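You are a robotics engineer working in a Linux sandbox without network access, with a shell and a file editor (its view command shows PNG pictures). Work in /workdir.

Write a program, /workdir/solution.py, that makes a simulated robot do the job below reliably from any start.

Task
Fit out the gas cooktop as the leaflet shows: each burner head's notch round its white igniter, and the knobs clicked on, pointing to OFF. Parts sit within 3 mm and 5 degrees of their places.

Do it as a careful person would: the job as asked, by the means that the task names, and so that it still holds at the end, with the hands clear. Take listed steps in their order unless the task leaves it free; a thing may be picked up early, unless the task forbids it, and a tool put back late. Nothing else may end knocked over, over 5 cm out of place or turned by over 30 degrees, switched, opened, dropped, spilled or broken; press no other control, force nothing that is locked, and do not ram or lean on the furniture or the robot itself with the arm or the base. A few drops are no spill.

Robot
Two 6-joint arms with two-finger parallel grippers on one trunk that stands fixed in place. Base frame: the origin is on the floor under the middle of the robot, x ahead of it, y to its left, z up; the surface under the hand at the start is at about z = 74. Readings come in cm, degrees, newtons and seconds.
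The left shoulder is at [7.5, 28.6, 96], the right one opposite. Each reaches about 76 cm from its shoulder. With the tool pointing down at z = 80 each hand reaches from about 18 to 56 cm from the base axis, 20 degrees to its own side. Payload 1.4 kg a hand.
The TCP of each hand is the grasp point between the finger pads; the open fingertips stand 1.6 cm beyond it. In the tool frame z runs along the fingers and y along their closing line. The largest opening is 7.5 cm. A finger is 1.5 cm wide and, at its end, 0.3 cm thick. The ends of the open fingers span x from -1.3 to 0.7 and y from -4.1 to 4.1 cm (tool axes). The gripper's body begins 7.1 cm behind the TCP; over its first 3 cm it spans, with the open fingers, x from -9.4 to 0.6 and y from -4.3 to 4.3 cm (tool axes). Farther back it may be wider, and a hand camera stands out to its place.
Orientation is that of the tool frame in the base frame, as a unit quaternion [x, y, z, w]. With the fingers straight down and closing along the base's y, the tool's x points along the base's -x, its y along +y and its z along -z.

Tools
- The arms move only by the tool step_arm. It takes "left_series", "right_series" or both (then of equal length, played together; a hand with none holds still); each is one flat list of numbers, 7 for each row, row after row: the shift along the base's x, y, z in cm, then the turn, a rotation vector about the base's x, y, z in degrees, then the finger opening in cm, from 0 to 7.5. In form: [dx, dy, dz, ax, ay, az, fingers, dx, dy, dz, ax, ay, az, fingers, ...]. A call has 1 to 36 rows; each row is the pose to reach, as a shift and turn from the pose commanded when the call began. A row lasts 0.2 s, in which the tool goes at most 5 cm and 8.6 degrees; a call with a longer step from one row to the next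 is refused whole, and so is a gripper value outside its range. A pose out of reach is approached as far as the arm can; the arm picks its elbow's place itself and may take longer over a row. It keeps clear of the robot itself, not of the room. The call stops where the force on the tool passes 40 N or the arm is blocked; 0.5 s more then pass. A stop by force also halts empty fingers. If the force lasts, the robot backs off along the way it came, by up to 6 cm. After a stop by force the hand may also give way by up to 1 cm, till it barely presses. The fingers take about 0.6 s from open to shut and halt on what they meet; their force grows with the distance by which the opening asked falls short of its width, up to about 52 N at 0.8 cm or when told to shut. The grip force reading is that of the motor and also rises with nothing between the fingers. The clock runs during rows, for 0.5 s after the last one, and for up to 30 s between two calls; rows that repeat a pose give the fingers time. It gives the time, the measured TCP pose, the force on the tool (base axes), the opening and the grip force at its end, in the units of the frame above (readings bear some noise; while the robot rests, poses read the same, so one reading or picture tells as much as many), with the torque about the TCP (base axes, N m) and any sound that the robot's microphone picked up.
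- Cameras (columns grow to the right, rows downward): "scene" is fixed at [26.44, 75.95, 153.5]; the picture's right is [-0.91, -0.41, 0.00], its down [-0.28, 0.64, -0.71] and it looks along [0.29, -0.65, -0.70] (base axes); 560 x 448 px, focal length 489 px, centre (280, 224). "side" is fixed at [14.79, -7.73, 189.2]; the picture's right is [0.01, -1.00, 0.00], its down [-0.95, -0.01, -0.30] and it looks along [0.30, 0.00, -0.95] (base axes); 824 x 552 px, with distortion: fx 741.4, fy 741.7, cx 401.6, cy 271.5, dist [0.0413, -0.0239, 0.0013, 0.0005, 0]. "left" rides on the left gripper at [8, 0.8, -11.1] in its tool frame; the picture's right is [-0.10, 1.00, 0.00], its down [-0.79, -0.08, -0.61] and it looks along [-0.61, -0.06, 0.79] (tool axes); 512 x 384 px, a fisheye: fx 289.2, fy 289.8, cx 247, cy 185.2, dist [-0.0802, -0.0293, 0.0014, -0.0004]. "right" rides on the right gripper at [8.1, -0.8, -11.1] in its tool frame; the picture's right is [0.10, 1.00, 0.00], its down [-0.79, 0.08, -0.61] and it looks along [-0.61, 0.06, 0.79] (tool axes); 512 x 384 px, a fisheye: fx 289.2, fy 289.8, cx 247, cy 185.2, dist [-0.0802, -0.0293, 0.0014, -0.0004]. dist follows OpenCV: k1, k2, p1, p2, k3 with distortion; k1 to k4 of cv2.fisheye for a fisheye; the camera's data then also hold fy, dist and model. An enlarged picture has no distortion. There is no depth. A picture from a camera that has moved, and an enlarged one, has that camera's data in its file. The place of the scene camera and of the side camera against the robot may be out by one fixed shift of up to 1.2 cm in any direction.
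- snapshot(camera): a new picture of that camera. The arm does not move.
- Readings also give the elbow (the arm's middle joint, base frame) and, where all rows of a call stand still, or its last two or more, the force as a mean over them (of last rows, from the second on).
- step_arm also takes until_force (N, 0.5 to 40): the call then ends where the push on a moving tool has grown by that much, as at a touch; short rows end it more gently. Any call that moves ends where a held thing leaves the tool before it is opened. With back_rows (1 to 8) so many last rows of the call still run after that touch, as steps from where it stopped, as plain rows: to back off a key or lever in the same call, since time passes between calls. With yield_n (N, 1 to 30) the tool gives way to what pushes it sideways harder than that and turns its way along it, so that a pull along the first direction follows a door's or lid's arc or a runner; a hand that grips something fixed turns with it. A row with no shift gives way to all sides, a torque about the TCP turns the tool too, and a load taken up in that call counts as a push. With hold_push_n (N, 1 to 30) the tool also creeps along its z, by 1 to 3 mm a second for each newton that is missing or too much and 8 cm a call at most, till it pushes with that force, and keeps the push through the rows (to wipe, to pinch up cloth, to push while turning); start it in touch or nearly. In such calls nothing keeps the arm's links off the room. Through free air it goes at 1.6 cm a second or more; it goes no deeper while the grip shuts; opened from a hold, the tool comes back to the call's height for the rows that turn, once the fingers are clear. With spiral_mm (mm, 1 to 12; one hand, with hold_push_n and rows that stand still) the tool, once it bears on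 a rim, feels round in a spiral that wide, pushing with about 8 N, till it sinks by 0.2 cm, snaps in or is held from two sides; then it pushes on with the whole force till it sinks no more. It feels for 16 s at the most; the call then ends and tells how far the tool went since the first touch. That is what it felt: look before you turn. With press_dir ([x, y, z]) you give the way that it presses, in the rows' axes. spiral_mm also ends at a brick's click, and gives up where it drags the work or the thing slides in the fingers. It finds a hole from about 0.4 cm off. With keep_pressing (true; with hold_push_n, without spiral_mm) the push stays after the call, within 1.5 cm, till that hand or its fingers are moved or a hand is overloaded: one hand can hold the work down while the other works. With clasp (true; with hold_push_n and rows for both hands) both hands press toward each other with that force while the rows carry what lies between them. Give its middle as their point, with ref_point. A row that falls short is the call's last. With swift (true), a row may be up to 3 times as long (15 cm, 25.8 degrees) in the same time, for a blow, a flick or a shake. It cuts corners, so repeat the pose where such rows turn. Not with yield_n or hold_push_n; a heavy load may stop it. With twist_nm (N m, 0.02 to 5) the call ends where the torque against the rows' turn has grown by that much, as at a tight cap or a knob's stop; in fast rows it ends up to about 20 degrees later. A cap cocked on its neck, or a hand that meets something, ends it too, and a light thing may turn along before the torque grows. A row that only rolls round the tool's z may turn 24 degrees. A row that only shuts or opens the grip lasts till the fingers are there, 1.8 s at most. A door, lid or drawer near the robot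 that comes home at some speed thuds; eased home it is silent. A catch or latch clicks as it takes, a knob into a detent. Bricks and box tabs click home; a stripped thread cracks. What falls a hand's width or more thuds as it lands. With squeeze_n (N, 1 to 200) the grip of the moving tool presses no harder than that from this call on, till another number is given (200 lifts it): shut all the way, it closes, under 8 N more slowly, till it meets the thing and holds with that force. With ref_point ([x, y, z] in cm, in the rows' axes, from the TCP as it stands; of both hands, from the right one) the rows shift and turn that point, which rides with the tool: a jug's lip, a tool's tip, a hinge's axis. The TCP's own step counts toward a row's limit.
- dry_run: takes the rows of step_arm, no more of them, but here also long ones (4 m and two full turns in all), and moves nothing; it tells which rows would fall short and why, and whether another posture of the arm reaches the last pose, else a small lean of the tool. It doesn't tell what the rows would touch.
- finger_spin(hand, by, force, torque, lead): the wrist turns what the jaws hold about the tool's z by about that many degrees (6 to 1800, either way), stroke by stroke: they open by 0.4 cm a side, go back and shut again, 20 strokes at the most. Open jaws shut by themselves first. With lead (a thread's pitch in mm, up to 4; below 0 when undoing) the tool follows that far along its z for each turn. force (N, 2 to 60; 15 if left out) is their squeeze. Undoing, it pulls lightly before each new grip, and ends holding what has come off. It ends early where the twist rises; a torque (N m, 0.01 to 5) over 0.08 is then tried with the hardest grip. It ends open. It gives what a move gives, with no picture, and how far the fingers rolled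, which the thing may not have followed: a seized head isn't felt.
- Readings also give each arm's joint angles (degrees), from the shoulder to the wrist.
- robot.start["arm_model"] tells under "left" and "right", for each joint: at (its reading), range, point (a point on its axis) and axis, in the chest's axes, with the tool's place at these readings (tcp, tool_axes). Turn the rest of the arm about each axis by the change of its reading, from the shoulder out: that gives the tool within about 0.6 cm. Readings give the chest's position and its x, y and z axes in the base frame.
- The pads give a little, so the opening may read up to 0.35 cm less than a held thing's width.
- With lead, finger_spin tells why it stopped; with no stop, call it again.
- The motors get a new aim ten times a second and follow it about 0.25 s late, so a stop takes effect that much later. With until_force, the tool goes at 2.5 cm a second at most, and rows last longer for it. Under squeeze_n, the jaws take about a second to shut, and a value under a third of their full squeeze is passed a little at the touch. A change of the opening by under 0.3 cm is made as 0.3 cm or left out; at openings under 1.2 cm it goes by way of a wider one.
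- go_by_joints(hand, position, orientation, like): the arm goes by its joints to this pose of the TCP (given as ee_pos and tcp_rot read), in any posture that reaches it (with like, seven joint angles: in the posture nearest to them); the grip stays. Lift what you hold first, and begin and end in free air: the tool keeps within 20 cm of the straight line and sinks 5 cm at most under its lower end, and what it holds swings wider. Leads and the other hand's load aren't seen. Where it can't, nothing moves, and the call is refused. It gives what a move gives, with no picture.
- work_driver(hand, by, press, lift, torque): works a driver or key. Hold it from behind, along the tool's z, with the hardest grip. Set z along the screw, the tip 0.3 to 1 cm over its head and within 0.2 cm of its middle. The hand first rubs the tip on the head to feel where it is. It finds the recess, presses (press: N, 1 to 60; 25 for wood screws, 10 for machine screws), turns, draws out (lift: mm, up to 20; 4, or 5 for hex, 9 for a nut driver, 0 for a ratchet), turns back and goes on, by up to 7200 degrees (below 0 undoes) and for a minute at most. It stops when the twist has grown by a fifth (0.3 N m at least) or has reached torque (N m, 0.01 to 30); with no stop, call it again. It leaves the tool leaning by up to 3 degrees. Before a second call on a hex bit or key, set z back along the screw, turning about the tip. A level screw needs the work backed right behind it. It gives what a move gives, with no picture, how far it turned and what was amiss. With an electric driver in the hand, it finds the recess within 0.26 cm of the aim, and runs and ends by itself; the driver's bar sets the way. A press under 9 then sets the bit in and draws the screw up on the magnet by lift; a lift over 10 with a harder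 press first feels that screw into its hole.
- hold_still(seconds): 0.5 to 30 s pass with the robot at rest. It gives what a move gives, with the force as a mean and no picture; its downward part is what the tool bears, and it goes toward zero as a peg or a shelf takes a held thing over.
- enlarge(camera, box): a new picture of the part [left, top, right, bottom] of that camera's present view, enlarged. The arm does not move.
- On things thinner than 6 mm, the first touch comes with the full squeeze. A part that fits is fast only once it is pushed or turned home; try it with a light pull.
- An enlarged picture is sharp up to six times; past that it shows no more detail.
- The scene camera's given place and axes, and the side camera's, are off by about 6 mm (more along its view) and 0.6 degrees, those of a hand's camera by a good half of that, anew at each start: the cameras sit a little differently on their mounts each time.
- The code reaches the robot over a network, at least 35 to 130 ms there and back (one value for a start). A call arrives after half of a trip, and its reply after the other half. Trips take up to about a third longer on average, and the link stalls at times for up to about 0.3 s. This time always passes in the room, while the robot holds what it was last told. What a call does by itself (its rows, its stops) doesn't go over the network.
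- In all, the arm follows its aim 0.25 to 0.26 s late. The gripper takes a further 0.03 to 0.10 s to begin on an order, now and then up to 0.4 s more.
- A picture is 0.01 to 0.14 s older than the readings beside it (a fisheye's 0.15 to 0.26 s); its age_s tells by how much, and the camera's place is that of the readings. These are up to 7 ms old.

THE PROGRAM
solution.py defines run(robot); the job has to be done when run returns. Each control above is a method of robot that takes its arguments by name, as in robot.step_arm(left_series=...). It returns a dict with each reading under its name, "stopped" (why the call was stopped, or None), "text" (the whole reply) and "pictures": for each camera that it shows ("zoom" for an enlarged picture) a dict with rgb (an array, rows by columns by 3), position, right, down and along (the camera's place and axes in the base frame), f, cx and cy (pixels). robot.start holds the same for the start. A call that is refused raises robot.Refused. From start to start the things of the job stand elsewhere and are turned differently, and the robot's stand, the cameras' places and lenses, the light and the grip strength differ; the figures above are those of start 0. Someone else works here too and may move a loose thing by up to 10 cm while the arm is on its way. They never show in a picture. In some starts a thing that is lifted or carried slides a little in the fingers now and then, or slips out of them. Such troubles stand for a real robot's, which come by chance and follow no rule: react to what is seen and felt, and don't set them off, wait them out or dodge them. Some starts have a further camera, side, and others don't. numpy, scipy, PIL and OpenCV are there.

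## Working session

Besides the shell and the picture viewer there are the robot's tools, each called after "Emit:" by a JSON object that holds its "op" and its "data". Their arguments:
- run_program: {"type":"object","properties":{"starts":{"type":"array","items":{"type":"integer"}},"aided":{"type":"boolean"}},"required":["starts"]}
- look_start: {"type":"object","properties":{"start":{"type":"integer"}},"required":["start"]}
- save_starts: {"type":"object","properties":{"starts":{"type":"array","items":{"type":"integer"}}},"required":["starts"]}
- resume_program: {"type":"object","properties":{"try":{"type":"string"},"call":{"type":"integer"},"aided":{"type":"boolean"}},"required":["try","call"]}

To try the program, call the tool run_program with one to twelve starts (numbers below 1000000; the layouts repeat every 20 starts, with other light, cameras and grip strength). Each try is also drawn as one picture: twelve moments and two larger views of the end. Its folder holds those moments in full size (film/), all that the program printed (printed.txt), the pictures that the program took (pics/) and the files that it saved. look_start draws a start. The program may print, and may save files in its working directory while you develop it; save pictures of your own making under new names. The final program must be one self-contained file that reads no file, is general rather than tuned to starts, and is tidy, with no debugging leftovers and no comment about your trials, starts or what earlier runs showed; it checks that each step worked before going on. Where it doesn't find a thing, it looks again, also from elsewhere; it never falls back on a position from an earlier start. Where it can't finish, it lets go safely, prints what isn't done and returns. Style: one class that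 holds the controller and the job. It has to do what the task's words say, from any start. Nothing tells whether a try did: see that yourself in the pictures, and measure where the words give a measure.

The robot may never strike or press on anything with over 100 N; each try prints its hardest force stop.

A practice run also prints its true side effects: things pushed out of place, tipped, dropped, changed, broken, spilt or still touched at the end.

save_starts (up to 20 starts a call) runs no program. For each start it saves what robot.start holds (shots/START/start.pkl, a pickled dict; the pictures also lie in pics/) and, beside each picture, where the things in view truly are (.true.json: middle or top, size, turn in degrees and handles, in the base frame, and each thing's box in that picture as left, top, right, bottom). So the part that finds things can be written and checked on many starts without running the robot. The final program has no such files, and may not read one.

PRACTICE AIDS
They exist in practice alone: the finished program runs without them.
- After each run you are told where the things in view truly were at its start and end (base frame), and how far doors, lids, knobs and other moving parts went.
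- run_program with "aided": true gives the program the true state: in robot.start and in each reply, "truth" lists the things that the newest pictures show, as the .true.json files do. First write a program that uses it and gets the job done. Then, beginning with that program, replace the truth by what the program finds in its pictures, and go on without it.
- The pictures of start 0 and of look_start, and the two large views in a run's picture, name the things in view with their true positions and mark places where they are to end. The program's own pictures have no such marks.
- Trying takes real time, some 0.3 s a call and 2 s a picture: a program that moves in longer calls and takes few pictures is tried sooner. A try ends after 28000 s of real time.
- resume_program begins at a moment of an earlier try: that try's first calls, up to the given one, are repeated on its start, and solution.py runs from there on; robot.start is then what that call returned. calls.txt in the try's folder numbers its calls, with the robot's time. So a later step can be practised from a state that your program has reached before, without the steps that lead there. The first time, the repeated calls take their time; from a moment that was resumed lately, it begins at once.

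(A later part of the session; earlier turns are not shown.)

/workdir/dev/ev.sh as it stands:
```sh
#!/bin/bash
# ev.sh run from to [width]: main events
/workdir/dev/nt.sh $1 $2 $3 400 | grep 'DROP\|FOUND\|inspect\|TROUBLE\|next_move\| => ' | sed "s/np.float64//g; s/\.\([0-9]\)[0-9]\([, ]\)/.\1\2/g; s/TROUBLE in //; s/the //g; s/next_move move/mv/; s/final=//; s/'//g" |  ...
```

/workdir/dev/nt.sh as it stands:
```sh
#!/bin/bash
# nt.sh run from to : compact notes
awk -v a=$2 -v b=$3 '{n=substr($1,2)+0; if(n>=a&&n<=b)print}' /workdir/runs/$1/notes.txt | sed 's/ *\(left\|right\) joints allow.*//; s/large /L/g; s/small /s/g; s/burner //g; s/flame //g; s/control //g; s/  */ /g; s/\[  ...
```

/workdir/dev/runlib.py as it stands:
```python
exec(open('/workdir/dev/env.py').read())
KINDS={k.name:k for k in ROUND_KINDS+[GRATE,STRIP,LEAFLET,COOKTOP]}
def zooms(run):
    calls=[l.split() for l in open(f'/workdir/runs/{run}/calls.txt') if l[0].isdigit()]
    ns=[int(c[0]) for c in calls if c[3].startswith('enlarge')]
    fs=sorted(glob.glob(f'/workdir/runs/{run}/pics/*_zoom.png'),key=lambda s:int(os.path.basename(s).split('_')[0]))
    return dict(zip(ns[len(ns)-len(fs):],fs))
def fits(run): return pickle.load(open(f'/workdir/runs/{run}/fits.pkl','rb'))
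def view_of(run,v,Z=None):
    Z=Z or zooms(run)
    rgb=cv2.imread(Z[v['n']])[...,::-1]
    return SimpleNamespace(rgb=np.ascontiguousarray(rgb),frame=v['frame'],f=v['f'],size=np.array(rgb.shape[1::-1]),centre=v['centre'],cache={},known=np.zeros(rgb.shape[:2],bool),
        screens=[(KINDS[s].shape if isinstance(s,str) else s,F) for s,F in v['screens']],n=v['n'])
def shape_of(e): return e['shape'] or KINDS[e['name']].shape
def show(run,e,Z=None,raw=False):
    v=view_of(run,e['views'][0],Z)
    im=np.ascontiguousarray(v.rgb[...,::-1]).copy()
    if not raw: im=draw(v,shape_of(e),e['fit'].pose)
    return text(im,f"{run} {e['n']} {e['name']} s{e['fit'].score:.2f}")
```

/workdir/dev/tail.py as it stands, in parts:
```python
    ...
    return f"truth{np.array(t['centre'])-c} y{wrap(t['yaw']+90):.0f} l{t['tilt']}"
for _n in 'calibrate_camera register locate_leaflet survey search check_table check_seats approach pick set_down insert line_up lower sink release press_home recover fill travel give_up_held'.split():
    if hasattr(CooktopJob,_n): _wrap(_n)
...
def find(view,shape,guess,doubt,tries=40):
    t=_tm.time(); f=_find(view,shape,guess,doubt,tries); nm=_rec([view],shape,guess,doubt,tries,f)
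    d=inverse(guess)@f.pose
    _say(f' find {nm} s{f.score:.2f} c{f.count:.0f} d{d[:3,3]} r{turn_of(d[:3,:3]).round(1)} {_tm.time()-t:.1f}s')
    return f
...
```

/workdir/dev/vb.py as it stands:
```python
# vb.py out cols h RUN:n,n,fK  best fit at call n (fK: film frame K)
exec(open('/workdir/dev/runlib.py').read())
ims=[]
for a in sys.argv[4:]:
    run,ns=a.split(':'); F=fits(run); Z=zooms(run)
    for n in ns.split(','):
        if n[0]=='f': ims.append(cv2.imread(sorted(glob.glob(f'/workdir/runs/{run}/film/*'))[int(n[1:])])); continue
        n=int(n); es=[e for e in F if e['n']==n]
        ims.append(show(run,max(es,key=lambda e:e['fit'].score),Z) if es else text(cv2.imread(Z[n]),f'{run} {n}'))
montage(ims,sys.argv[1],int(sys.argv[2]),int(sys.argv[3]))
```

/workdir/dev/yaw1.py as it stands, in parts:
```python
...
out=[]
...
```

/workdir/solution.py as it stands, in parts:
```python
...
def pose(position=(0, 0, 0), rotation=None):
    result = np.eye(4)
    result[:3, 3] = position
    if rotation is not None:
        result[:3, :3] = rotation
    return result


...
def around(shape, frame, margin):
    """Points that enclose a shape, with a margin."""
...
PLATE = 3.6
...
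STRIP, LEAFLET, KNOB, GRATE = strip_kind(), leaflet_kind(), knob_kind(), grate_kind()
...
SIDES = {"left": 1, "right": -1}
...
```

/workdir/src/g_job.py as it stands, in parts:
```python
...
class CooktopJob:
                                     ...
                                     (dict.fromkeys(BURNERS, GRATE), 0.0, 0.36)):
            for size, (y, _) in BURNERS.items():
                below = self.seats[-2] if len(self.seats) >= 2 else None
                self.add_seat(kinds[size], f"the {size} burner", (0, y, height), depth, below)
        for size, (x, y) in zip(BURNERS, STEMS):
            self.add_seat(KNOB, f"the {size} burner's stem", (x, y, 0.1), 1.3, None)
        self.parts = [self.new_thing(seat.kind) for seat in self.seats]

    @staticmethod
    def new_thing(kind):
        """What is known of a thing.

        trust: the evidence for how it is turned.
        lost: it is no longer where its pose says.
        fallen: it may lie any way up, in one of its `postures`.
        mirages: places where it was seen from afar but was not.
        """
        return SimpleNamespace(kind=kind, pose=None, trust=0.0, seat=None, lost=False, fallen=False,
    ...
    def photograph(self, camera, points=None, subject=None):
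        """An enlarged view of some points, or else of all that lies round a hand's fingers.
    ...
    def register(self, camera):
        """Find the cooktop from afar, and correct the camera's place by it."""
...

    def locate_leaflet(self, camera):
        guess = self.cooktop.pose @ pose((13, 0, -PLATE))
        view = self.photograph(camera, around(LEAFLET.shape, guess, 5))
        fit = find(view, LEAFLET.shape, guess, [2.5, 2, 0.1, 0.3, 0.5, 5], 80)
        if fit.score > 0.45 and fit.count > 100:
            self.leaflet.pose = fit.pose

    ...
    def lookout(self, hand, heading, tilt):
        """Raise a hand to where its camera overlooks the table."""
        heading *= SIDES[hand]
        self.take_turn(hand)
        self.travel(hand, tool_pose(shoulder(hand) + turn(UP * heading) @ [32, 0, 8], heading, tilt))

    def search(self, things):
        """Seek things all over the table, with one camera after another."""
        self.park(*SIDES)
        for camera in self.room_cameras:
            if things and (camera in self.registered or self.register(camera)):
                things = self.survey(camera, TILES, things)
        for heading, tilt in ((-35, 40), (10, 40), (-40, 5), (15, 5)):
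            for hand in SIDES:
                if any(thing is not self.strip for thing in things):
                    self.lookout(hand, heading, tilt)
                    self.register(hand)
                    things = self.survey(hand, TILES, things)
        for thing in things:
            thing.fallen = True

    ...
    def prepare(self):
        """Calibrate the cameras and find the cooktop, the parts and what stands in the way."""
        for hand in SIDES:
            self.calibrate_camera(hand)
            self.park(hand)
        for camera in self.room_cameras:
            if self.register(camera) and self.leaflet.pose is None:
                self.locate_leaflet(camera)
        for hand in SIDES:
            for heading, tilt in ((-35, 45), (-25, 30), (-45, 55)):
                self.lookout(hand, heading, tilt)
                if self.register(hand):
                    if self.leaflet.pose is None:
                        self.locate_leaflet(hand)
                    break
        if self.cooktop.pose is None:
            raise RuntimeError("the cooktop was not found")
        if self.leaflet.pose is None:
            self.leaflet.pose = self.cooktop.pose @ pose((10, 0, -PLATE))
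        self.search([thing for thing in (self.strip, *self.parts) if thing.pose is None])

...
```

```bash
cd /workdir && python3 - <<'E'
p='src/g_job.py'; s=open(p).read()
def rep(a,b):
    global s
    assert s.count(a)==1,(s.count(a),a); s=s.replace(a,b)
old=s[s.index('    def locate_leaflet(self'):s.index('    @staticmethod\n    def fit_part')]
rep(old,'''    def take_bearings(self, camera):
        """Register a camera and, if need be, seek the leaflet behind the cooktop. Tells if both worked."""
        if not self.register(camera):
            return False
        if self.leaflet.pose is None:
            guess = self.cooktop.pose @ pose((13, 0, -PLATE))
            view = self.photograph(camera, around(LEAFLET.shape, guess, 5))
            fit = find(view, LEAFLET.shape, guess, [2.5, 2, 0.1, 0.3, 0.5, 5], 80)
            if fit.score > 0.45 and fit.count > 100:
                self.leaflet.pose = fit.pose
        return self.leaflet.pose is not None

''')
old=s[s.index('        for camera in self.room_cameras:\n            if self.register(camera) and self.leaflet'):s.index('        self.search([thing for thing in (self.strip')]
rep(old,'''        for camera in self.room_cameras:
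            self.take_bearings(camera)
        for hand in SIDES:
            for heading, tilt in ((-35, 45), (-25, 30), (-45, 55)):
                self.lookout(hand, heading, tilt)
                if self.take_bearings(hand):
                    break
        for thing in (self.cooktop, self.leaflet):
            if thing.pose is None:
                raise RuntimeError(f"the {thing.kind.name} was not found")
''')
open(p,'w').write(s)
E
sed -i 's/register locate_leaflet survey/register take_bearings survey/' dev/tail.py; ./build.sh; awk '{l=length($0); if(l>100)n++; if(l>105)m++; if(l>x)x=l} END{print n,m,x}' solution.py; python3 -m pyflakes solution.py 2>&1 | head; ./build.sh dev; python3 -c "import solution"
```

```text
2124 solution.py
53 9 109
python3.13: No module named pyflakes
2258 solution.py
```

Emit:
{"op": "run_program", "data": {"starts": [220,221,223,224,225,227,228,230,231,233], "aided": true}}

```text
start 220: the program ran to its end; ended at 713 s after 447 calls; force stops 0; side effects: none; picture: runs/027_start220/film.png
truly, at the start (base frame, cm): large burner head middle [45.7, 24.8, 75.2], turned 43.0 degrees; large flame ring middle [52.1, -43.1, 74.7], turned -129.0 degrees; large burner cap middle [41.5, -35.1, 74.7], turned 114.0 degrees; burner grate middle [78.0, 32.6, 76.9], turned 19.0 degrees; small burner head middle [41.3, 0.5, 75.2], turned 128.0 degrees; small flame ring middle [40.3, -15.1, 74.7], turned 81.0 degrees; small burner cap middle [52.4, -28.5, 74.7], turned 87.0 degrees; burner grate middle [76.7, -40.6, 76.9], turned 22.0 degrees; control knob middle [59.7, 31.7, 75.2], turned -60.0 degrees; control knob middle [43.2, 41.5, 75.2], turned -172.0 degrees
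truly, at the end (base frame, cm): large burner head middle [62.5, 8.0, 78.9], turned -90.0 degrees; large flame ring middle [62.5, 8.0, 80.3], turned -108.0 degrees; large burner cap middle [62.6, 7.9, 81.1], turned 153.0 degrees; burner grate middle [62.5, 8.0, 80.5], turned 0.0 degrees; small burner head middle [62.6, -12.0, 78.9], turned -90.0 degrees; small flame ring middle [62.5, -11.9, 80.3], turned 22.0 degrees; small burner cap middle [62.5, -11.9, 81.1], turned 67.0 degrees; burner grate middle [62.5, -12.0, 80.5], turned 0.0 degrees; control knob middle [50.2, -6.5, 78.9], turned -90.0 degrees; control knob middle [50.2, 2.5, 78.9], turned -90.0 degrees

start 221: the program ran to its end; ended at 1141 s after 691 calls; force stops 1, the hardest at 42 N; side effects: none; picture: runs/027_start221/film.png
truly, at the start (base frame, cm): large burner head middle [57.0, 24.6, 75.2], turned 143.0 degrees; large flame ring middle [45.3, -26.8, 74.7], turned -179.0 degrees; large burner cap middle [55.9, -32.2, 74.7], turned 29.0 degrees; burner grate middle [80.2, 31.7, 76.9], turned -170.0 degrees; small burner head middle [47.2, 38.5, 75.2], turned 143.0 degrees; small flame ring middle [61.5, -48.2, 74.7], turned -6.0 degrees; small burner cap middle [39.0, -0.7, 74.7], turned 149.0 degrees; burner grate middle [78.5, -42.2, 76.9], turned -99.0 degrees; control knob middle [55.5, 37.0, 75.2], turned 124.0 degrees; control knob middle [66.3, 37.9, 75.2], turned 176.0 degrees
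truly, at the end (base frame, cm): large burner head middle [62.6, 7.9, 78.9], turned -90.0 degrees; large flame ring middle [62.6, 7.9, 80.3], turned -154.0 degrees; large burner cap middle [62.7, 8.0, 81.1], turned 138.0 degrees; burner grate middle [62.5, 8.0, 80.5], turned 180.0 degrees; small burner head middle [62.5, -12.0, 78.9], turned -90.0 degrees; small flame ring middle [62.6, -12.0, 80.3], turned 34.0 degrees; small burner cap middle [62.6, -12.0, 81.1], turned 89.0 degrees; burner grate middle [62.6, -12.1, 80.5], turned -90.0 degrees; control knob middle [50.2, -6.5, 78.9], turned -90.0 degrees; control knob middle [50.2, 2.5, 78.9], turned -90.0 degrees
Trouble: the left arm was stopped: stopped in row 1 (left hand): the held thing left the tool; the commanded pose is now the measured one
Trouble: the right arm was stopped: stopped in row 5 (right hand): the held thing left the tool; the commanded pose is now the measured one
Trouble: the left arm was stopped: stopped in row 2 (left hand): the force on the tool passed its limit at 42 N (the readings are from after the stop); the commanded pose is now the measured one
Trouble: the knob does not click on

start 223: the program ran to its end; ended at 622 s after 415 calls; force stops 0; side effects: none; picture: runs/027_start223/film.png
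truly, at the start (base frame, cm): large burner head middle [36.6, 14.0, 75.2], turned 34.0 degrees; large flame ring middle [37.7, -27.0, 74.7], turned 99.0 degrees; large burner cap middle [60.4, -14.5, 74.7], turned -36.0 degrees; burner grate middle [65.0, 56.7, 76.9], turned 61.0 degrees; small burner head middle [27.4, 47.8, 75.2], turned 35.0 degrees; small flame ring middle [37.0, -4.6, 74.7], turned -30.0 degrees; small burner cap middle [48.8, -16.8, 74.7], turned 121.0 degrees; burner grate middle [59.9, -31.6, 76.9], turned 86.0 degrees; control knob middle [41.7, 49.6, 75.2], turned 71.0 degrees; control knob middle [28.6, 21.1, 75.2], turned 54.0 degrees
truly, at the end (base frame, cm): large burner head middle [57.6, 23.0, 78.9], turned -90.0 degrees; large flame ring middle [57.6, 23.0, 80.3], turned 134.0 degrees; large burner cap middle [57.6, 23.0, 81.1], turned -56.0 degrees; burner grate middle [57.5, 23.1, 80.5], turned 0.0 degrees; small burner head middle [57.6, 3.0, 78.9], turned -91.0 degrees; small flame ring middle [57.5, 3.0, 80.3], turned -42.0 degrees; small burner cap middle [57.6, 2.9, 81.1], turned 132.0 degrees; burner grate middle [57.5, 3.1, 80.5], turned 90.0 degrees; control knob middle [45.2, 17.5, 78.9], turned -90.0 degrees; control knob middle [45.2, 8.5, 78.9], turned -90.0 degrees
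Trouble: the small burner head is not where it was
Trouble: the small burner head is not where it was

start 224: the program ran to its end; ended at 668 s after 429 calls; force stops 0; side effects: none; picture: runs/027_start224/film.png
truly, at the start (base frame, cm): large burner head middle [42.8, 28.2, 75.3], turned 162.0 degrees; large flame ring middle [56.8, -37.1, 74.7], turned -85.0 degrees; large burner cap middle [61.2, -46.4, 74.7], turned -100.0 degrees; burner grate middle [74.4, 44.0, 76.9], turned -69.0 degrees; small burner head middle [31.0, 36.1, 75.2], turned 138.0 degrees; small flame ring middle [55.2, -20.4, 74.7], turned 159.0 degrees; small burner cap middle [37.5, -1.7, 74.7], turned 143.0 degrees; burner grate middle [76.6, -28.4, 76.9], turned -84.0 degrees; control knob middle [38.3, 11.6, 75.2], turned 117.0 degrees; control knob middle [49.3, 47.4, 75.2], turned 43.0 degrees
truly, at the end (base frame, cm): large burner head middle [57.5, 13.0, 78.9], turned -90.0 degrees; large flame ring middle [57.6, 13.0, 80.3], turned -15.0 degrees; large burner cap middle [57.6, 13.1, 81.1], turned -40.0 degrees; burner grate middle [57.6, 12.9, 80.5], turned -90.0 degrees; small burner head middle [57.6, -7.0, 78.9], turned -90.0 degrees; small flame ring middle [57.6, -7.0, 80.3], turned 108.0 degrees; small burner cap middle [57.6, -7.1, 81.1], turned 163.0 degrees; burner grate middle [57.5, -6.9, 80.5], turned -90.0 degrees; control knob middle [45.2, -1.5, 78.9], turned -90.0 degrees; control knob middle [45.2, 7.5, 78.9], turned -90.0 degrees

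start 225: the program ran to its end; ended at 928 s after 576 calls; force stops 0; side effects: none; picture: runs/027_start225/film.png
truly, at the start (base frame, cm): large burner head middle [53.4, 35.0, 75.3], turned 54.0 degrees; large flame ring middle [52.2, -41.3, 74.7], turned -83.0 degrees; large burner cap middle [43.8, -36.2, 74.7], turned -99.0 degrees; burner grate middle [75.9, 40.6, 76.9], turned 129.0 degrees; small burner head middle [34.0, 19.8, 75.2], turned -18.0 degrees; small flame ring middle [68.4, -23.0, 74.7], turned -173.0 degrees; small burner cap middle [42.4, -11.0, 74.7], turned 30.0 degrees; burner grate middle [76.7, -36.4, 76.9], turned 15.0 degrees; control knob middle [69.4, 26.1, 75.2], turned -93.0 degrees; control knob middle [40.6, 23.5, 75.2], turned -11.0 degrees
truly, at the end (base frame, cm): large burner head middle [62.5, 12.9, 78.9], turned -90.0 degrees; large flame ring middle [62.5, 12.9, 80.3], turned 40.0 degrees; large burner cap middle [62.6, 13.0, 81.1], turned -89.0 degrees; burner grate middle [62.6, 12.9, 80.5], turned 90.0 degrees; small burner head middle [62.5, -7.0, 78.9], turned -91.0 degrees; small flame ring middle [62.6, -7.0, 80.3], turned 168.0 degrees; small burner cap middle [62.7, -6.9, 81.1], turned 71.0 degrees; burner grate middle [62.6, -7.0, 80.5], turned 0.0 degrees; control knob middle [50.2, -1.5, 78.9], turned -89.0 degrees; control knob middle [50.2, 7.5, 78.9], turned -90.0 degrees
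Trouble: the left arm was stopped: stopped in row 4 (left hand): the held thing left the tool; the commanded pose is now the measured one
Trouble: the right arm was stopped: stopped in row 4 (right hand): the held thing left the tool; the commanded pose is now the measured one
Trouble: the left arm was stopped: stopped in row 3 (left hand): the held thing left the tool; the commanded pose is now the measured one

start 227: the program ran to its end; ended at 599 s after 383 calls; force stops 0; side effects: none; picture: runs/027_start227/film.png
truly, at the start (base frame, cm): large burner head middle [35.4, -6.1, 75.2], turned 100.0 degrees; large flame ring middle [37.8, -15.7, 74.7], turned -8.0 degrees; large burner cap middle [42.7, -43.0, 74.7], turned -144.0 degrees; burner grate middle [69.6, 34.9, 76.9], turned 74.0 degrees; small burner head middle [28.9, 18.9, 75.2], turned -125.0 degrees; small flame ring middle [34.5, -27.8, 74.7], turned -70.0 degrees; small burner cap middle [51.2, -29.8, 74.7], turned 53.0 degrees; burner grate middle [69.3, -37.3, 76.9], turned 143.0 degrees; control knob middle [51.4, 22.9, 75.2], turned -160.0 degrees; control knob middle [46.3, 38.4, 75.2], turned 71.0 degrees
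truly, at the end (base frame, cm): large burner head middle [57.5, 7.9, 78.9], turned -90.0 degrees; large flame ring middle [57.5, 8.0, 80.3], turned 51.0 degrees; large burner cap middle [57.6, 8.0, 81.1], turned -45.0 degrees; burner grate middle [57.5, 8.0, 80.5], turned 90.0 degrees; small burner head middle [57.6, -12.0, 78.9], turned -90.0 degrees; small flame ring middle [57.6, -12.0, 80.3], turned -120.0 degrees; small burner cap middle [57.5, -12.0, 81.1], turned 43.0 degrees; burner grate middle [57.6, -12.0, 80.5], turned -180.0 degrees; control knob middle [45.2, -6.5, 78.9], turned -91.0 degrees; control knob middle [45.2, 2.5, 78.9], turned -91.0 degrees
Trouble: the large flame ring is not where it was

start 228: the program ran to its end; ended at 651 s after 430 calls; force stops 0; side effects: none; picture: runs/027_start228/film.png
truly, at the start (base frame, cm): large burner head middle [33.3, 32.9, 75.2], turned -82.0 degrees; large flame ring middle [33.0, -29.1, 74.7], turned -88.0 degrees; large burner cap middle [55.4, -48.5, 74.7], turned -117.0 degrees; burner grate middle [76.2, 30.6, 76.9], turned -175.0 degrees; small burner head middle [51.6, 29.7, 75.2], turned -58.0 degrees; small flame ring middle [42.9, -41.6, 74.7], turned -74.0 degrees; small burner cap middle [36.3, -18.9, 74.7], turned 73.0 degrees; burner grate middle [76.7, -48.6, 76.9], turned 10.0 degrees; control knob middle [57.8, 19.2, 75.2], turned -74.0 degrees; control knob middle [60.7, 29.3, 75.2], turned 147.0 degrees
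truly, at the end (base frame, cm): large burner head middle [57.5, 3.1, 78.9], turned -90.0 degrees; large flame ring middle [57.5, 3.1, 80.3], turned 2.0 degrees; large burner cap middle [57.6, 3.1, 81.1], turned -68.0 degrees; burner grate middle [57.6, 2.9, 80.5], turned -180.0 degrees; small burner head middle [57.5, -16.9, 78.9], turned -90.0 degrees; small flame ring middle [57.5, -17.0, 80.3], turned 6.0 degrees; small burner cap middle [57.6, -17.0, 81.1], turned 3.0 degrees; burner grate middle [57.6, -16.9, 80.5], turned 0.0 degrees; control knob middle [45.2, -11.5, 78.9], turned -90.0 degrees; control knob middle [45.2, -2.5, 78.9], turned -91.0 degrees

start 230: the program ran to its end; ended at 722 s after 465 calls; force stops 0; side effects: none; picture: runs/027_start230/film.png
truly, at the start (base frame, cm): large burner head middle [26.5, 27.5, 75.2], turned 77.0 degrees; large flame ring middle [31.3, -3.1, 74.7], turned -34.0 degrees; large burner cap middle [48.1, -32.8, 74.7], turned -173.0 degrees; burner grate middle [70.0, 37.0, 76.9], turned 169.0 degrees; small burner head middle [48.3, 47.4, 75.2], turned 174.0 degrees; small flame ring middle [42.2, -23.4, 74.7], turned 159.0 degrees; small burner cap middle [42.0, -41.8, 74.7], turned -110.0 degrees; burner grate middle [63.1, -32.5, 76.9], turned -104.0 degrees; control knob middle [39.5, 22.9, 75.2], turned 92.0 degrees; control knob middle [37.5, 30.4, 75.2], turned -91.0 degrees
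truly, at the end (base frame, cm): large burner head middle [57.5, 13.0, 78.9], turned -90.0 degrees; large flame ring middle [57.5, 13.1, 80.3], turned 45.0 degrees; large burner cap middle [57.6, 13.2, 81.1], turned -84.0 degrees; burner grate middle [57.6, 13.1, 80.5], turned 180.0 degrees; small burner head middle [57.5, -6.9, 78.9], turned -89.0 degrees; small flame ring middle [57.6, -6.9, 80.3], turned 108.0 degrees; small burner cap middle [57.6, -6.9, 81.1], turned -11.0 degrees; burner grate middle [57.6, -7.0, 80.5], turned -90.0 degrees; control knob middle [45.2, -1.5, 78.9], turned -90.0 degrees; control knob middle [45.2, 7.5, 78.9], turned -90.0 degrees

start 231: the program ran to its end; ended at 647 s after 416 calls; force stops 0; side effects: none; picture: runs/027_start231/film.png
truly, at the start (base frame, cm): large burner head middle [36.0, 10.0, 75.2], turned -132.0 degrees; large flame ring middle [31.5, -24.9, 74.7], turned -172.0 degrees; large burner cap middle [45.4, -47.9, 74.7], turned -161.0 degrees; burner grate middle [74.4, 33.7, 76.9], turned -51.0 degrees; small burner head middle [50.5, 24.4, 75.2], turned 149.0 degrees; small flame ring middle [31.5, -13.1, 74.7], turned 18.0 degrees; small burner cap middle [52.5, -26.3, 74.7], turned 177.0 degrees; burner grate middle [75.4, -36.5, 76.9], turned -140.0 degrees; control knob middle [35.7, 23.4, 75.2], turned -140.0 degrees; control knob middle [53.5, 40.5, 75.2], turned 40.0 degrees
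truly, at the end (base frame, cm): large burner head middle [57.6, 8.0, 78.9], turned -91.0 degrees; large flame ring middle [57.6, 8.1, 80.3], turned -124.0 degrees; large burner cap middle [57.7, 8.1, 81.1], turned -140.0 degrees; burner grate middle [57.6, 7.9, 80.5], turned -90.0 degrees; small burner head middle [57.5, -12.0, 78.9], turned -90.0 degrees; small flame ring middle [57.6, -12.0, 80.3], turned -61.0 degrees; small burner cap middle [57.6, -12.0, 81.1], turned 128.0 degrees; burner grate middle [57.4, -12.0, 80.5], turned 180.0 degrees; control knob middle [45.2, -6.5, 78.9], turned -90.0 degrees; control knob middle [45.2, 2.5, 78.9], turned -91.0 degrees

start 233: the program ran to its end; ended at 715 s after 471 calls; force stops 1, the hardest at 40 N; side effects: none; picture: runs/027_start233/film.png
truly, at the start (base frame, cm): large burner head middle [31.9, 12.8, 75.2], turned -3.0 degrees; large flame ring middle [29.3, -4.7, 74.7], turned 159.0 degrees; large burner cap middle [59.9, -20.6, 74.7], turned -176.0 degrees; burner grate middle [67.6, 51.2, 76.9], turned -121.0 degrees; small burner head middle [47.5, 47.5, 75.3], turned -130.0 degrees; small flame ring middle [52.5, -38.2, 74.7], turned -38.0 degrees; small burner cap middle [37.0, 4.0, 74.7], turned -93.0 degrees; burner grate middle [78.8, -28.4, 76.9], turned -161.0 degrees; control knob middle [41.3, 40.6, 75.2], turned 88.0 degrees; control knob middle [28.0, 26.2, 75.2], turned 29.0 degrees
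truly, at the end (base frame, cm): large burner head middle [57.6, 18.0, 78.9], turned -90.0 degrees; large flame ring middle [57.5, 17.9, 80.3], turned -115.0 degrees; large burner cap middle [57.6, 17.9, 81.1], turned -95.0 degrees; burner grate middle [57.6, 17.9, 80.5], turned 180.0 degrees; small burner head middle [57.6, -2.1, 78.9], turned -90.0 degrees; small flame ring middle [57.6, -2.0, 80.3], turned -28.0 degrees; small burner cap middle [57.6, -2.0, 81.1], turned -132.0 degrees; burner grate middle [57.6, -2.1, 80.5], turned 180.0 degrees; control knob middle [45.2, 12.5, 78.9], turned -91.0 degrees; control knob middle [45.2, 3.5, 78.9], turned -89.0 degrees
Trouble: the small burner head is turned otherwise than it seemed
Trouble: the left arm was stopped: stopped in row 2 (left hand): the held thing left the tool; the commanded pose is now the measured one
Trouble: the right arm was stopped: stopped in row 4 (right hand): the held thing left the tool; the commanded pose is now the measured one
Trouble: the left arm was stopped: stopped in row 1 (left hand): the force on the tool passed its limit at 40 N (the readings are from after the stop); the commanded pose is now the measured one
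```

```bash
cd /workdir; for r in 027_start221 027_start233; do n=$(grep -m1 'limit at 4' runs/$r/notes.txt | sed 's/^\[\([0-9]*\)\].*/\1/'); dev/nt.sh $r $((n-20)) $((n+6)) 135 | grep -v 'find \| yaw\| err' ; echo; done
```

```text
[543] ~l n5 d[0. 0. -0.35] r0.0 got[-0.05 -0.06 -0.08] F[0. 0. 11.6] w3.43/57.9 
[544] ~l n5 d[0. 0. -0.35] r0.0 got[-0.01 0. -0.06] F[-3.1 2.9 13.3] w3.43/57.9 
[545] ~l n5 d[0. 0. -0.35] r0.0 got[-0.01 0.01 -0.09] F[-1.3 0.7 19.1] w3.43/58.0 
[546] ~l n5 d[0. 0. -0.15] r0.0 got[-0.01 0. -0.03] F[-2.4 1.1 20.7] w3.43/57.6 
[547] ~l n5 d[0. 0. -0.15] r0.0 got[0. 0.02 -0.03] F[-2.3 0.6 21.7] w3.43/57.7 
[548] ~l n5 d[0. 0. -0.15] r0.0 got[-0.01 0. -0.03] F[-1.4 1.9 23.5] w3.43/57.8 
[549] ~l n5 d[0. 0. -0.15] r0.0 got[-0.04 0. -0.05] F[-2. 2.1 24.1] w3.43/57.5 
[550] ~l n5 d[0. 0. -0.15] r0.0 got[-0.05 0.02 -0.06] F[-2.6 2.1 24.8] w3.43/57.7 
[551] ~l n5 d[0. 0. -0.15] r0.0 got[0.05 0. 0. ] F[-4.8 3. 27.4] w3.43/57.6 
[552] ~l n5 d[0. 0. -0.15] r0.0 got[-0.09 0.07 -0.14] F[-4.7 3. 28.6] w3.43/58.5 
[553] ~l n5 d[0. 0. -0.15] r0.0 got[-0.08 -0.02 -0.11] F[-3.4 2.9 28.8] w3.43/57.5 
[554] ~l n5 d[0. 0. -0.15] r0.0 got[-0.01 0.06 -0.11] F[-4.6 2.7 28.7] w3.43/57.3 
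[555] ~l n5 d[0. 0. -0.15] r0.0 got[-0.04 -0.01 -0.15] F[-5.5 3.1 28.6] w3.43/57.8 
[556] ~l n5 d[0. 0. -0.15] r0.0 got[-0.05 0.05 -0.13] F[-4. 2.8 30. ] w3.43/57.7 
[557] ~l n5 d[0. 0. -0.15] r0.0 got[-0.04 -0.03 -0.09] F[-5. 2.4 31.8] w3.43/57.9 
[558] ~l n5 d[0. 0. -0.15] r0.0 got[0.04 0.04 -0.03] F[-6.5 3.8 31. ] w3.43/57.6 
[559] ~l n5 d[0. 0. -0.15] r0.0 got[-0.03 -0.03 -0.02] F[-4.8 2.5 33.9] w3.43/57.5 
[560] ~l n5 d[0. 0. -0.15] r0.0 got[-0.01 0.02 -0.03] F[-7.3 4.3 35.8] w3.43/57.3 
[561] ~l n5 d[0. 0. -0.15] r0.0 got[-0.02 -0.01 -0.03] F[-5.8 4. 37.2] w3.43/57.8 
[562] ~l n5 d[0. 0. -0.15] r0.0 got[0. -0.02 -0.06] F[-6.4 3.4 38.5] w3.43/58.1 
[563] ~l n5 d[0. 0. -0.15] r0.0 got[0.27 -0.19 1.14] F[-0.4 1.2 14.8] w3.43/58.2 stopped in row 2 (left hand): the force on the tool pa
[564] held (49.78,2.94,77.51 y-0.6 l0.6) in tool [-0.24 -0.04 1.86] [0.01 0. -1. ] truth[0.42 -0.55 0.27] y0 l1
[564] !! TROUBLE in press_home the knob does not click on 
[564] recover
[564] set_down (36.00,6.00,74.00 y160.0 l0.0)
[564] travel left T(36.15,6.18,75.86 h-120.8 t0.3)
[565] ~l n6 d[0. 0. 3.71] r0.0 got[-0.26 0.24 2.24] F[-0.5 0. -0.1] w3.43/57.5 stops so far: 1, the hardest at 42 N
[566] ~l n5 d[0.26 -0.24 1.47] r1.4 got[0.19 -0.26 1.64] F[2.2 -1.4 -0.4] w3.43/57.6 stops so far: 1, the hardest at 42 N
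[567] ~l n25 d[-9.98 2.22 0.05] r141.0 got[-10.06 2.26 0.05] F[1.1 -0.8 -0.5] w3.39/55.1 stops so far: 1, the hardest at 42 N
[568] ~l n11 d[-4. 1.33 0.09] r58.8 got[-4.03 1.31 0.09] F[0.7 -0.4 -0.3] w3.39/55.1 stops so far: 1, the hardest at 42 N
[569] ~l n3 d[0.11 -0.02 -5.02] r0.8 got[0.2 -0.17 -4.76] F[0.8 0.2 0.7] w3.39/54.4 stops so far: 1, the hardest at 42 N

[357] held (58.30,-3.06,78.04 y0.2 l2.1) in tool [3.08 0.06 9.2 ] [-0.97 -0. -0.26] truth[-1.11 1.06 0.12] y-90 l2
[358] ~r n7 d[0.06 -0.01 -0.07] r2.1 got[0.09 0.02 -0.18] F[-1.1 -0.4 -3.6] w0.7/54.1 
[359] held (58.31,-2.95,77.93 y0.4 l2.4) in tool [3.44 0.07 9.05] [-0.98 -0. -0.21] truth[-1.03 0.85 0.13] y-90 l2
[359] lower (58.48,-3.01,77.60 y0.4 l0.0)
[359] sink right 0.33
[360] ~r n2 d[0. 0. -0.41] r0.0 got[0.1 0.04 -0.23] F[-0.3 -0.2 -3.1] w0.7/53.9 
[361] ~r n2 d[0. 0. -0.25] r0.0 got[0.07 0.05 -0.12] F[-0.2 -0.8 -3.5] w0.7/54.2 
[361] -> True
[362] held (58.54,-3.00,77.72 y0.4 l1.5) in tool [3.4 0.06 9.03] [-0.98 -0. -0.21] truth[-1.02 0.9 0.13] y-90 l1
[362] -> 0.16
[362] release
[363] ~r n2 d[0. 0. 0.] r0.0 got[0.63 0.43 1.18] F[-0.4 0.3 -0.7] w2.78/0.0 
[364] ~r n2 d[0. -0. 1.68] r0.0 got[0.2 0.12 1.95] F[-0.6 -0.1 -0.8] w2.78/0.0 
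[365] => [('grate', '(58.63,-3.02,77.62 y0.5 l0.1)', True, 'truth[-1.03 0.93 0.03] y-90 l0')]
[365] fill knob
[365] check_table
[366] next_move move 3.8 left T(42.02,39.34,77.01 h99.6 t15.0) -> T(45.99,11.66,80.71 h-79.6 t15.0) final=True
[366] approach left knob T(-0.04,0.25,3.01 h-80.0 t15.0)
[366] travel right T(-4.00,-60.00,94.00 h-108.0 t0.0)
[367] ~r n2 d[0. 0. 1.95] r0.0 got[-0.03 -0.02 2.01] F[0.9 -0.3 -2. ] w2.78/0.0 
[368] ~r n25 d[-24.78 -53.27 2.53] r76.8 got[-24.89 -53.34 2.75] F[0. 1.2 -0.2] w2.78/0.0 
[369] ~r n13 d[-31.17 -4.63 3.19] r54.4 got[-31.21 -4.61 3.11] F[0.6 0.6 -0.1] w2.78/0.0 
[370] ~l n2 d[0. 0. 0.] r0.0 got[0. 0. 0.] F[0.8 0.5 1.2] w5.27/0.1 
[370] travel left T(42.02,39.34,77.01 h99.6 t15.0)
[371] ~l n23 d[45.97 -20.68 -13.51] r16.9 got[45.89 -20.71 -13.38] F[-0.5 0. -0.1] w5.27/0.1 
[372] pick left knob T(-0.04,0.25,3.01 h-80.0 t15.0)
[373] ~l n7 d[-0.05 0.01 -1.96] r3.0 got[-0.06 -0.09 -2.04] F[-0.5 0. 0.2] w5.27/0.0 
[375] ~l n2 d[0.04 0.03 -1.72] r0.3 got[0.12 0.08 -1.64] F[0.5 -0.5 0.1] w5.27/0.0 {'until_force': 15} 
[377] ~l n2 d[0. 0. 0.] r0.0 got[0.09 0.03 0.06] F[0.8 0.2 2.1] w3.21/54.2 stopped in row 1 (left hand): the force on the tool passed i
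[377] !! TROUBLE in pick the left arm was stopped: stopped in row 1 (left hand): the force on the tool passed its limit at 40 N (the re
[377] recover
[377] set_down (36.00,42.00,74.00 y170.0 l0.0)
[377] travel left T(36.10,41.76,77.07 h89.8 t15.0)
[378] ~l n3 d[0. 0. 3.54] r0.0 got[-0.08 -0.08 3.36] F[0.4 0.7 -1.4] w3.21/53.7 stops so far: 1, the hardest at 40 N
[379] ~l n4 d[-6.03 2.44 0.18] r8.8 got[-6.19 2.53 0.2 ] F[0.8 0.6 -0.6] w3.21/54.0 stops so far: 1, the hardest at 40 N
[380] ~l n2 d[0.16 -0.09 -1.12] r0.5 got[0.25 -0.11 -0.98] F[-0.3 -0.7 0.5] w3.21/54.3 stops so far: 1, the hardest at 40 N
[381] held (36.17,42.04,76.60 y170.2 l0.9) in tool [0.52 0.03 3.09] [-0.25 -0.01 -0.97] truth[-0.58 0.87 -0.12] y170 l0
[382] ~l n7 d[-0.19 -0. -1. ] r0.9 got[-0.14 -0.1 -0.98] F[-0.4 0.6 -0.4] w3.21/54.2 stops so far: 1, the hardest at 40 N
[382] sink left 8
[383] ~l n2 d[0. 0. -0.5] r0.0 got[-0.01 0.06 -0.5 ] F[-0.1 0.8 0. ] w3.21/54.4 stops so far: 1, the hardest at 40 N
```

```bash
cd /workdir && dev/nt.sh 027_start221 520 543 150 | grep -v ' yaw' | cut -c1-140; dev/nt.sh 027_start221 563 564 300; dev/ev.sh 027_start221 564 700 130; dev/nt.sh 027_start233 372 377 250;  python3 dev/vb.py tmp/a.png 4 330 027_start221:540,564 027_start233:374,376
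```

```text
[520] ~l n6 d[7.71 -10.77 0. ] r29.7 got[7.74 -10.87 0.05] F[-2.8 -0.2 0.1] w5.26/0.0 
[521] find knob s0.73 c261 d[0.34 -0.18 -0.13] r[-0. -0. 1.] 0.5s
[521] err [0.03 0.49 0.36] [0.22 0.1 -0.62]
[521] pick left knob T(-0.01,-0.08,1.95 h80.0 t0.0)
[522] ~l n7 d[-0.34 0.1 -1.99] r0.9 got[-0.29 0.28 -1.87] F[0.3 -0.1 0. ] w5.26/0.0 
[523] find knob s0.78 c491 d[0.01 0.04 0. ] r[-0.1 0.1 -0.6] 0.5s
[523] err [0.02 0.54 0.36] [0.09 0.12 -0.62]
[524] ~l n2 d[-0.04 -0.22 -2.9 ] r0.5 got[-0.07 -0.28 -2.87] F[-0.1 -0.8 2.7] w5.26/0.0 {'until_force': 15} 
[525] find knob s0.75 c504 d[0.04 0.13 0.04] r[-0.1 0.1 -0.4] 0.5s
[525] err [-0.03 0.67 0.32] [0. 0.12 -0.62]
[526] ~l n2 d[0. 0. 0.] r0.0 got[0.06 0.07 -0.05] F[2.1 -0.2 4. ] w3.43/57.6 
[527] find knob s0.68 c474 d[0.09 -0.04 0.04] r[-0.3 -0.1 0.3] 0.6s
[527] held (52.21,42.76,73.99 y-143.4 l0.4) in tool [-0.16 -0.05 1.9 ] [-0. 0. -1.] truth[0.19 -0.86 -0.01] y-143 l0
[527] insert knob (49.92,3.08,77.70 y-0.2 l0.0)
[527] travel left T(49.85,2.93,79.60 h80.2 t0.1)
[528] ~l n4 d[0. 0. 7.51] r0.0 got[-0.19 -0.01 7.04] F[-0.2 -1.2 -0.3] w3.43/58.4 
[529] ~l n28 d[-9.57 -35.53 0.73] r143.3 got[-9.55 -35.53 0.99] F[-0.1 0.1 -0.5] w3.43/57.7 
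[530] ~l n8 d[7.69 -4.77 0.04] r0.2 got[7.78 -4.82 0.26] F[-1.1 1.2 -0.6] w3.43/58.0 
[531] find knob s0.65 c453 d[0.01 0.1 0.03] r[0.3 -0.1 0.7] 0.4s
[531] held (50.04,3.15,82.01 y0.6 l0.6) in tool [-0.27 -0.03 1.87] [0. 0. -1.] truth[0.37 -0.74 -0.03] y0 l1
[532] find cooktop s0.59 c139 d[-0.01 0.2 0.15] r[-0.3 -0.3 0.5] 1.5s
[532] err [-0.21 0.87 -0.04] [1.23 -0.18 -1.15]
[532] line_up (49.92,3.08,77.70 y-0.2 l0.0) 1.65
[533] ~l n10 d[-0.19 0.07 -2.3 ] r0.8 got[-0.25 0.16 -2.35] F[0.3 -0.8 -0.4] w3.43/58.3 
[534] find knob s0.66 c317 d[-0.04 -0.04 0. ] r[-0.2 -0.1 0.1] 0.5s
[534] held (49.82,3.15,79.60 y-0.3 l0.2) in tool [-0.22 -0. 1.87] [0. 0. -1.] truth[0.18 -0.74 0.08] y0 l1
[534] find cooktop s0.61 c52 d[0.06 0.1 0.02] r[0. 0. -0.1] 0.2s
[534] err [-0.27 0.76 -0.07] [1.23 -0.19 -1.09]
[535] ~l n10 d[0.17 0.05 -0.22] r0.2 got[0.17 -0.01 -0.17] F[0. 0. -0.3] w3.43/58.3 
[536] find knob s0.65 c311 d[0.02 -0.01 0.01] r[-0.1 0.1 0. ] 0.4s
[536] held (49.94,3.01,79.41 y-0.1 l0.2) in tool [-0.21 -0.02 1.86] [-0. 0. -1.] truth[0.16 -0.61 0.07] y0 l0
[536] find cooktop s0.60 c50 d[0.01 0.01 -0.01] r[0. 0. -0.] 0.2s
[536] err [-0.29 0.73 -0.06] [1.22 -0.21 -1.04]
[536] lower (49.92,3.08,77.70 y-0.2 l0.0)
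[536] sink left 1.72
[537] ~l n5 d[0. 0. -0.5] r0.0 got[0.05 0.03 -0.59] F[-2.3 1.3 0. ] w3.43/58.9 
[538] ~l n5 d[0. 0. -0.5] r0.0 got[-0.03 -0.03 -0.39] F[0.2 -0.2 -0.9] w3.43/58.0 
[539] ~l n5 d[0. 0. -0.5] r0.0 got[0.02 0.07 -0.58] F[-0.5 0.2 -0.6] w3.43/58.4 
[540] ~l n5 d[0. 0. -0.25] r0.0 got[-0.01 -0.04 -0.13] F[0.1 -0.4 3. ] w3.43/57.3 
[540] -> True
[541] find knob s0.61 c265 d[-0. 0.02 -0.01] r[0.2 -0.1 -0. ] 0.3s
[541] held (49.95,3.03,77.72 y-0.0 l0.1) in tool [-0.23 -0.01 1.87] [0. 0. -1.] truth[0.25 -0.63 0.07] y0 l0
[541] find cooktop s0.61 c45 d[-0. -0.02 -0.06] r[-0. -0. 0.] 0.1s
[541] err [-0.29 0.75 0. ] [1.23 -0.19 -1.04]
[541] -> 0.08
[541] press_home (49.92,3.08,77.70 y-0.2 l0.0)
[542] ~l n5 d[0. 0. -0.35] r0.0 got[-0.01 -0.01 -0.09] F[0.9 -0.9 9.1] w3.43/58.1 
[543] ~l n5 d[0. 0. -0.35] r0.0 got[-0.05 -0.06 -0.08] F[0. 0. 11.6] w3.43/57.9 
[563] ~l n5 d[0. 0. -0.15] r0.0 got[0.27 -0.19 1.14] F[-0.4 1.2 14.8] w3.43/58.2 stopped in row 2 (left hand): the force on the tool passed its limit at 42 N (the readings are from after the stop); the commanded pose is now the measured one stops so far: 1, the hardest at 42 N | stopped in row 2 (le
[564] find knob s0.61 c262 d[0.02 0.01 0.01] r[0.2 0.2 0.3] 0.4s
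[564] held (49.78,2.94,77.51 y-0.6 l0.6) in tool [-0.24 -0.04 1.86] [0.01 0. -1. ] truth[0.42 -0.55 0.27] y0 l1
[564] find cooktop s0.59 c53 d[-0.17 -0.11 -0.28] r[-0. -0.1 0. ] 0.2s
[564] err [-0.12 0.87 0.3 ] [1.26 -0.11 -1.08]
[564] !! TROUBLE in press_home the knob does not click on 
[564] recover
[564] set_down (36.00,6.00,74.00 y160.0 l0.0)
[564] travel left T(36.15,6.18,75.86 h-120.8 t0.3)
[564] !! press_home knob does not click on 
[582] => [(knob, (36.0,6.0,74.0 y159.0 l0.0), False, truth[-0.0 -0.4 -0.02] y159 l0)]
[584] mv 11.7 left T(65.4,38.6,75.9 h6.0 t40.0) -> T(39.3,11.6,75.9 h30.0 t40.0) False
[610] => [(knob, (40.4,12.1,74.0 y-68.3 l0.0), False, truth[0.1 -0.8 -0.02] y-68 l0)]
[611] mv 1.2 left T(40.4,12.4,76.0 h-88.3 t25.0) -> T(49.5,3.2,79.7 h-20.2 t25.0) True
[642] => [(knob, (49.9,3.0,77.6 y0.1 l0.3), True, truth[0.2 -0.5 0.02] y0 l0)]
[643] mv 1.8 right T(36.2,5.7,76.0 h129.0 t30.0) -> T(49.5,-5.7,79.7 h-30.2 t30.0) True
[682] => [(knob, (49.8,-5.9,77.7 y0.2 l0.2), True, truth[0.3 -0.5 -0.05] y0 l0)]
[372] find knob s0.72 c257 d[0.07 -0.31 -0.04] r[-2.8 0.3 -1.1] 0.3s
[372] err [0.78 -1.73 -0.07] [-1.8 2.53 0.37]
[372] pick left knob T(-0.04,0.25,3.01 h-80.0 t15.0)
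[373] ~l n7 d[-0.05 0.01 -1.96] r3.0 got[-0.06 -0.09 -2.04] F[-0.5 0. 0.2] w5.27/0.0 
[374] find knob s0.71 c454 d[-0.04 0.07 0.03] r[0. 0.1 0.2] 0.5s
[374] err [0.76 -1.66 -0.1 ] [-1.75 2.65 0.37]
[375] ~l n2 d[0.04 0.03 -1.72] r0.3 got[0.12 0.08 -1.64] F[0.5 -0.5 0.1] w5.27/0.0 {'until_force': 15} 
[376] find knob s0.69 c446 d[0.02 -0.02 0.02] r[-0. 0. 0.1] 0.6s
[376] err [0.78 -1.68 -0.12] [-1.77 2.67 0.37]
[377] ~l n2 d[0. 0. 0.] r0.0 got[0.09 0.03 0.06] F[0.8 0.2 2.1] w3.21/54.2 stopped in row 1 (left hand): the force on the tool passed its limit at 40 N (the readings are from after the stop); the commanded pose is now the measured one stops so far: 1
[377] !! TROUBLE in pick the left arm was stopped: stopped in row 1 (left hand): the force on the tool passed its limit at 40 N (the readings are from after the stop); the commanded pose is now the measured one 
[377] recover
[377] set_down (36.00,42.00,74.00 y170.0 l0.0)
[377] travel left T(36.10,41.76,77.07 h89.8 t15.0)Traceback (most recent call last):
  File "/workdir/dev/vb.py", line 9, in <module>
    ims.append(show(run,max(es,key=lambda e:e['fit'].score),Z) if es else text(cv2.imread(Z[n]),f'{run} {n}'))
                                                                                          ~^^^
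KeyError: 540
```

View /workdir/tmp/a.png

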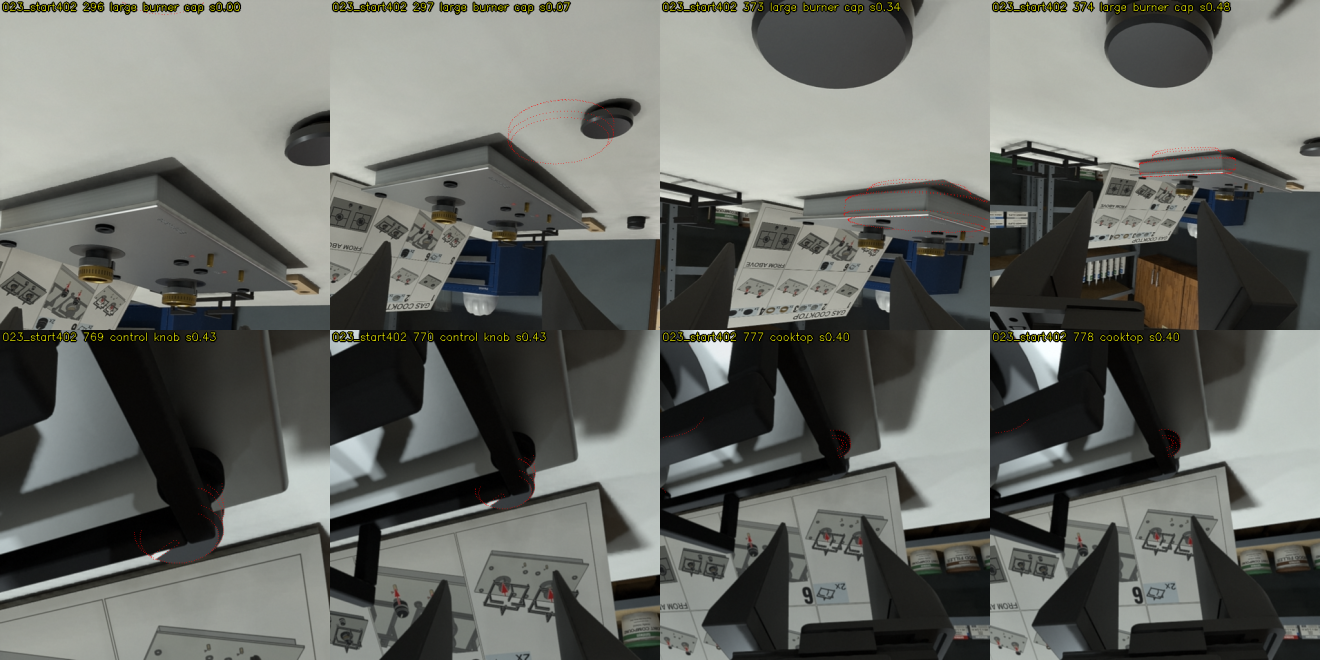

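```bash
cd /workdir && cat > tmp/clicks.py <<'E'
import glob,re,sys,numpy as np
for f in sorted(sum([glob.glob(f'runs/{p}*/notes.txt') for p in sys.argv[1:]],[])):
    L=open(f,errors='ignore').read().split('\n'); out=[]; prev=None; tool=''
    for l in L:
        m=re.search(r'travel (\w)\w* T\(.* h(\S+) t(\S+)\)',l)
        if m: tool=f'{m[1]}h{float(m[2]):.0f}t{float(m[3]):.0f}'
        m=re.search(r' ~\w .* F\[(.*?)\]',l)
        if m:
            F=np.array(m[1].split(),float)
            if 'snap' in l: out.append(f'{prev[2]:.0f}>{F[2]:.0f}({tool})')
            if 'limit at' in l: out.append('STOP')
            prev=F
    print(f[5:17],*out[:6],end=' | ')
E
python3 tmp/clicks.py 018 020 025 027; python3 dev/vb.py tmp/a.png 4 330 027_start221:541,564 027_start233:374,376
```

```text
018_start101 18>23(lh40t25) 18>23(lh-10t40) | 018_start103 STOP 17>22(lh-90t15) 13>19(lh-90t16) | 018_start104 STOP STOP STOP 17>20(lh-59t20) 18>20(lh29t20) | 018_start105 12>18(lh-30t20) 19>8(lh-41t55) STOP 16>18(rh30t25) | 018_start106 12>19(lh41t30) 15>18(rh31t20) | 018_start107 18>23(lh-79t25) 19>20(lh-19t31) | 018_start108 23>25(lh-20t25) 19>26(lh-49t35) | 018_start110 15>20(lh-40t15) 20>23(rh-0t26) | 018_start111 17>20(lh-81t25) 13>19(rh90t30) | 018_start112 STOP 21>27(lh-30t25) 13>17(lh-40t20) 11>13(lh-19t20) | 018_start113 16>21(lh-90t14) 14>19(lh-40t15) | 018_start116 21>24(lh-40t25) 20>23(lh-58t35) | 020_start200 19>21(lh19t30) 20>22(lh-19t35) | 020_start202 15>19(lh-70t15) 16>20(lh51t37) | 020_start203 16>22(lh-60t16) 20>19(lh-80t15) | 020_start206 17>19(lh-80t15) 18>21(lh-78t35) | 020_start209 15>17(rh40t20) 18>20(rh11t15) | 020_start212 21>21(lh-30t25) 21>23(lh11t25) | 020_start214 19>17(rh50t20) | 020_start215 13>17(lh-80t30) 26>26(lh-41t36) | 020_start216 19>22(lh-41t25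) 14>20(rh-41t30) | 020_start217 16>20(lh10t15) 22>23(lh-50t20) | 020_start218 14>15(lh-79t5) 16>18(rh40t20) | 020_start219 14>17(lh-40t25) 19>21(rh-10t25) | 025_start222 17>21(lh-60t15) 18>21(lh-41t20) | 025_start305 17>17(lh-20t25) 21>23(lh-31t30) | 025_start402 17>23(lh60t5) | 025_start403 22>23(lh-79t9) 18>21(rh10t50) | 027_start220 14>17(lh19t30) 21>23(lh-40t30) | 027_start221 STOP 14>18(lh-20t25) 18>22(rh-30t30) | 027_start223 21>22(lh-49t15) 12>14(lh-80t10) | 027_start224 21>24(lh-60t20) 21>20(lh30t20) | 027_start225 22>20(lh-30t20) 19>21(lh-41t30) | 027_start227 21>24(lh-80t20) 20>20(lh-19t30) | 027_start228 15>21(lh-0t25) 24>25(lh-50t30) | 027_start230 16>19(lh-51t15) 16>18(lh-60t26) | 027_start231 15>21(lh-78t25) 24>26(lh-29t30) | 027_start233 STOP 17>22(lh-80t15) 14>18(lh-39t15) | 
```

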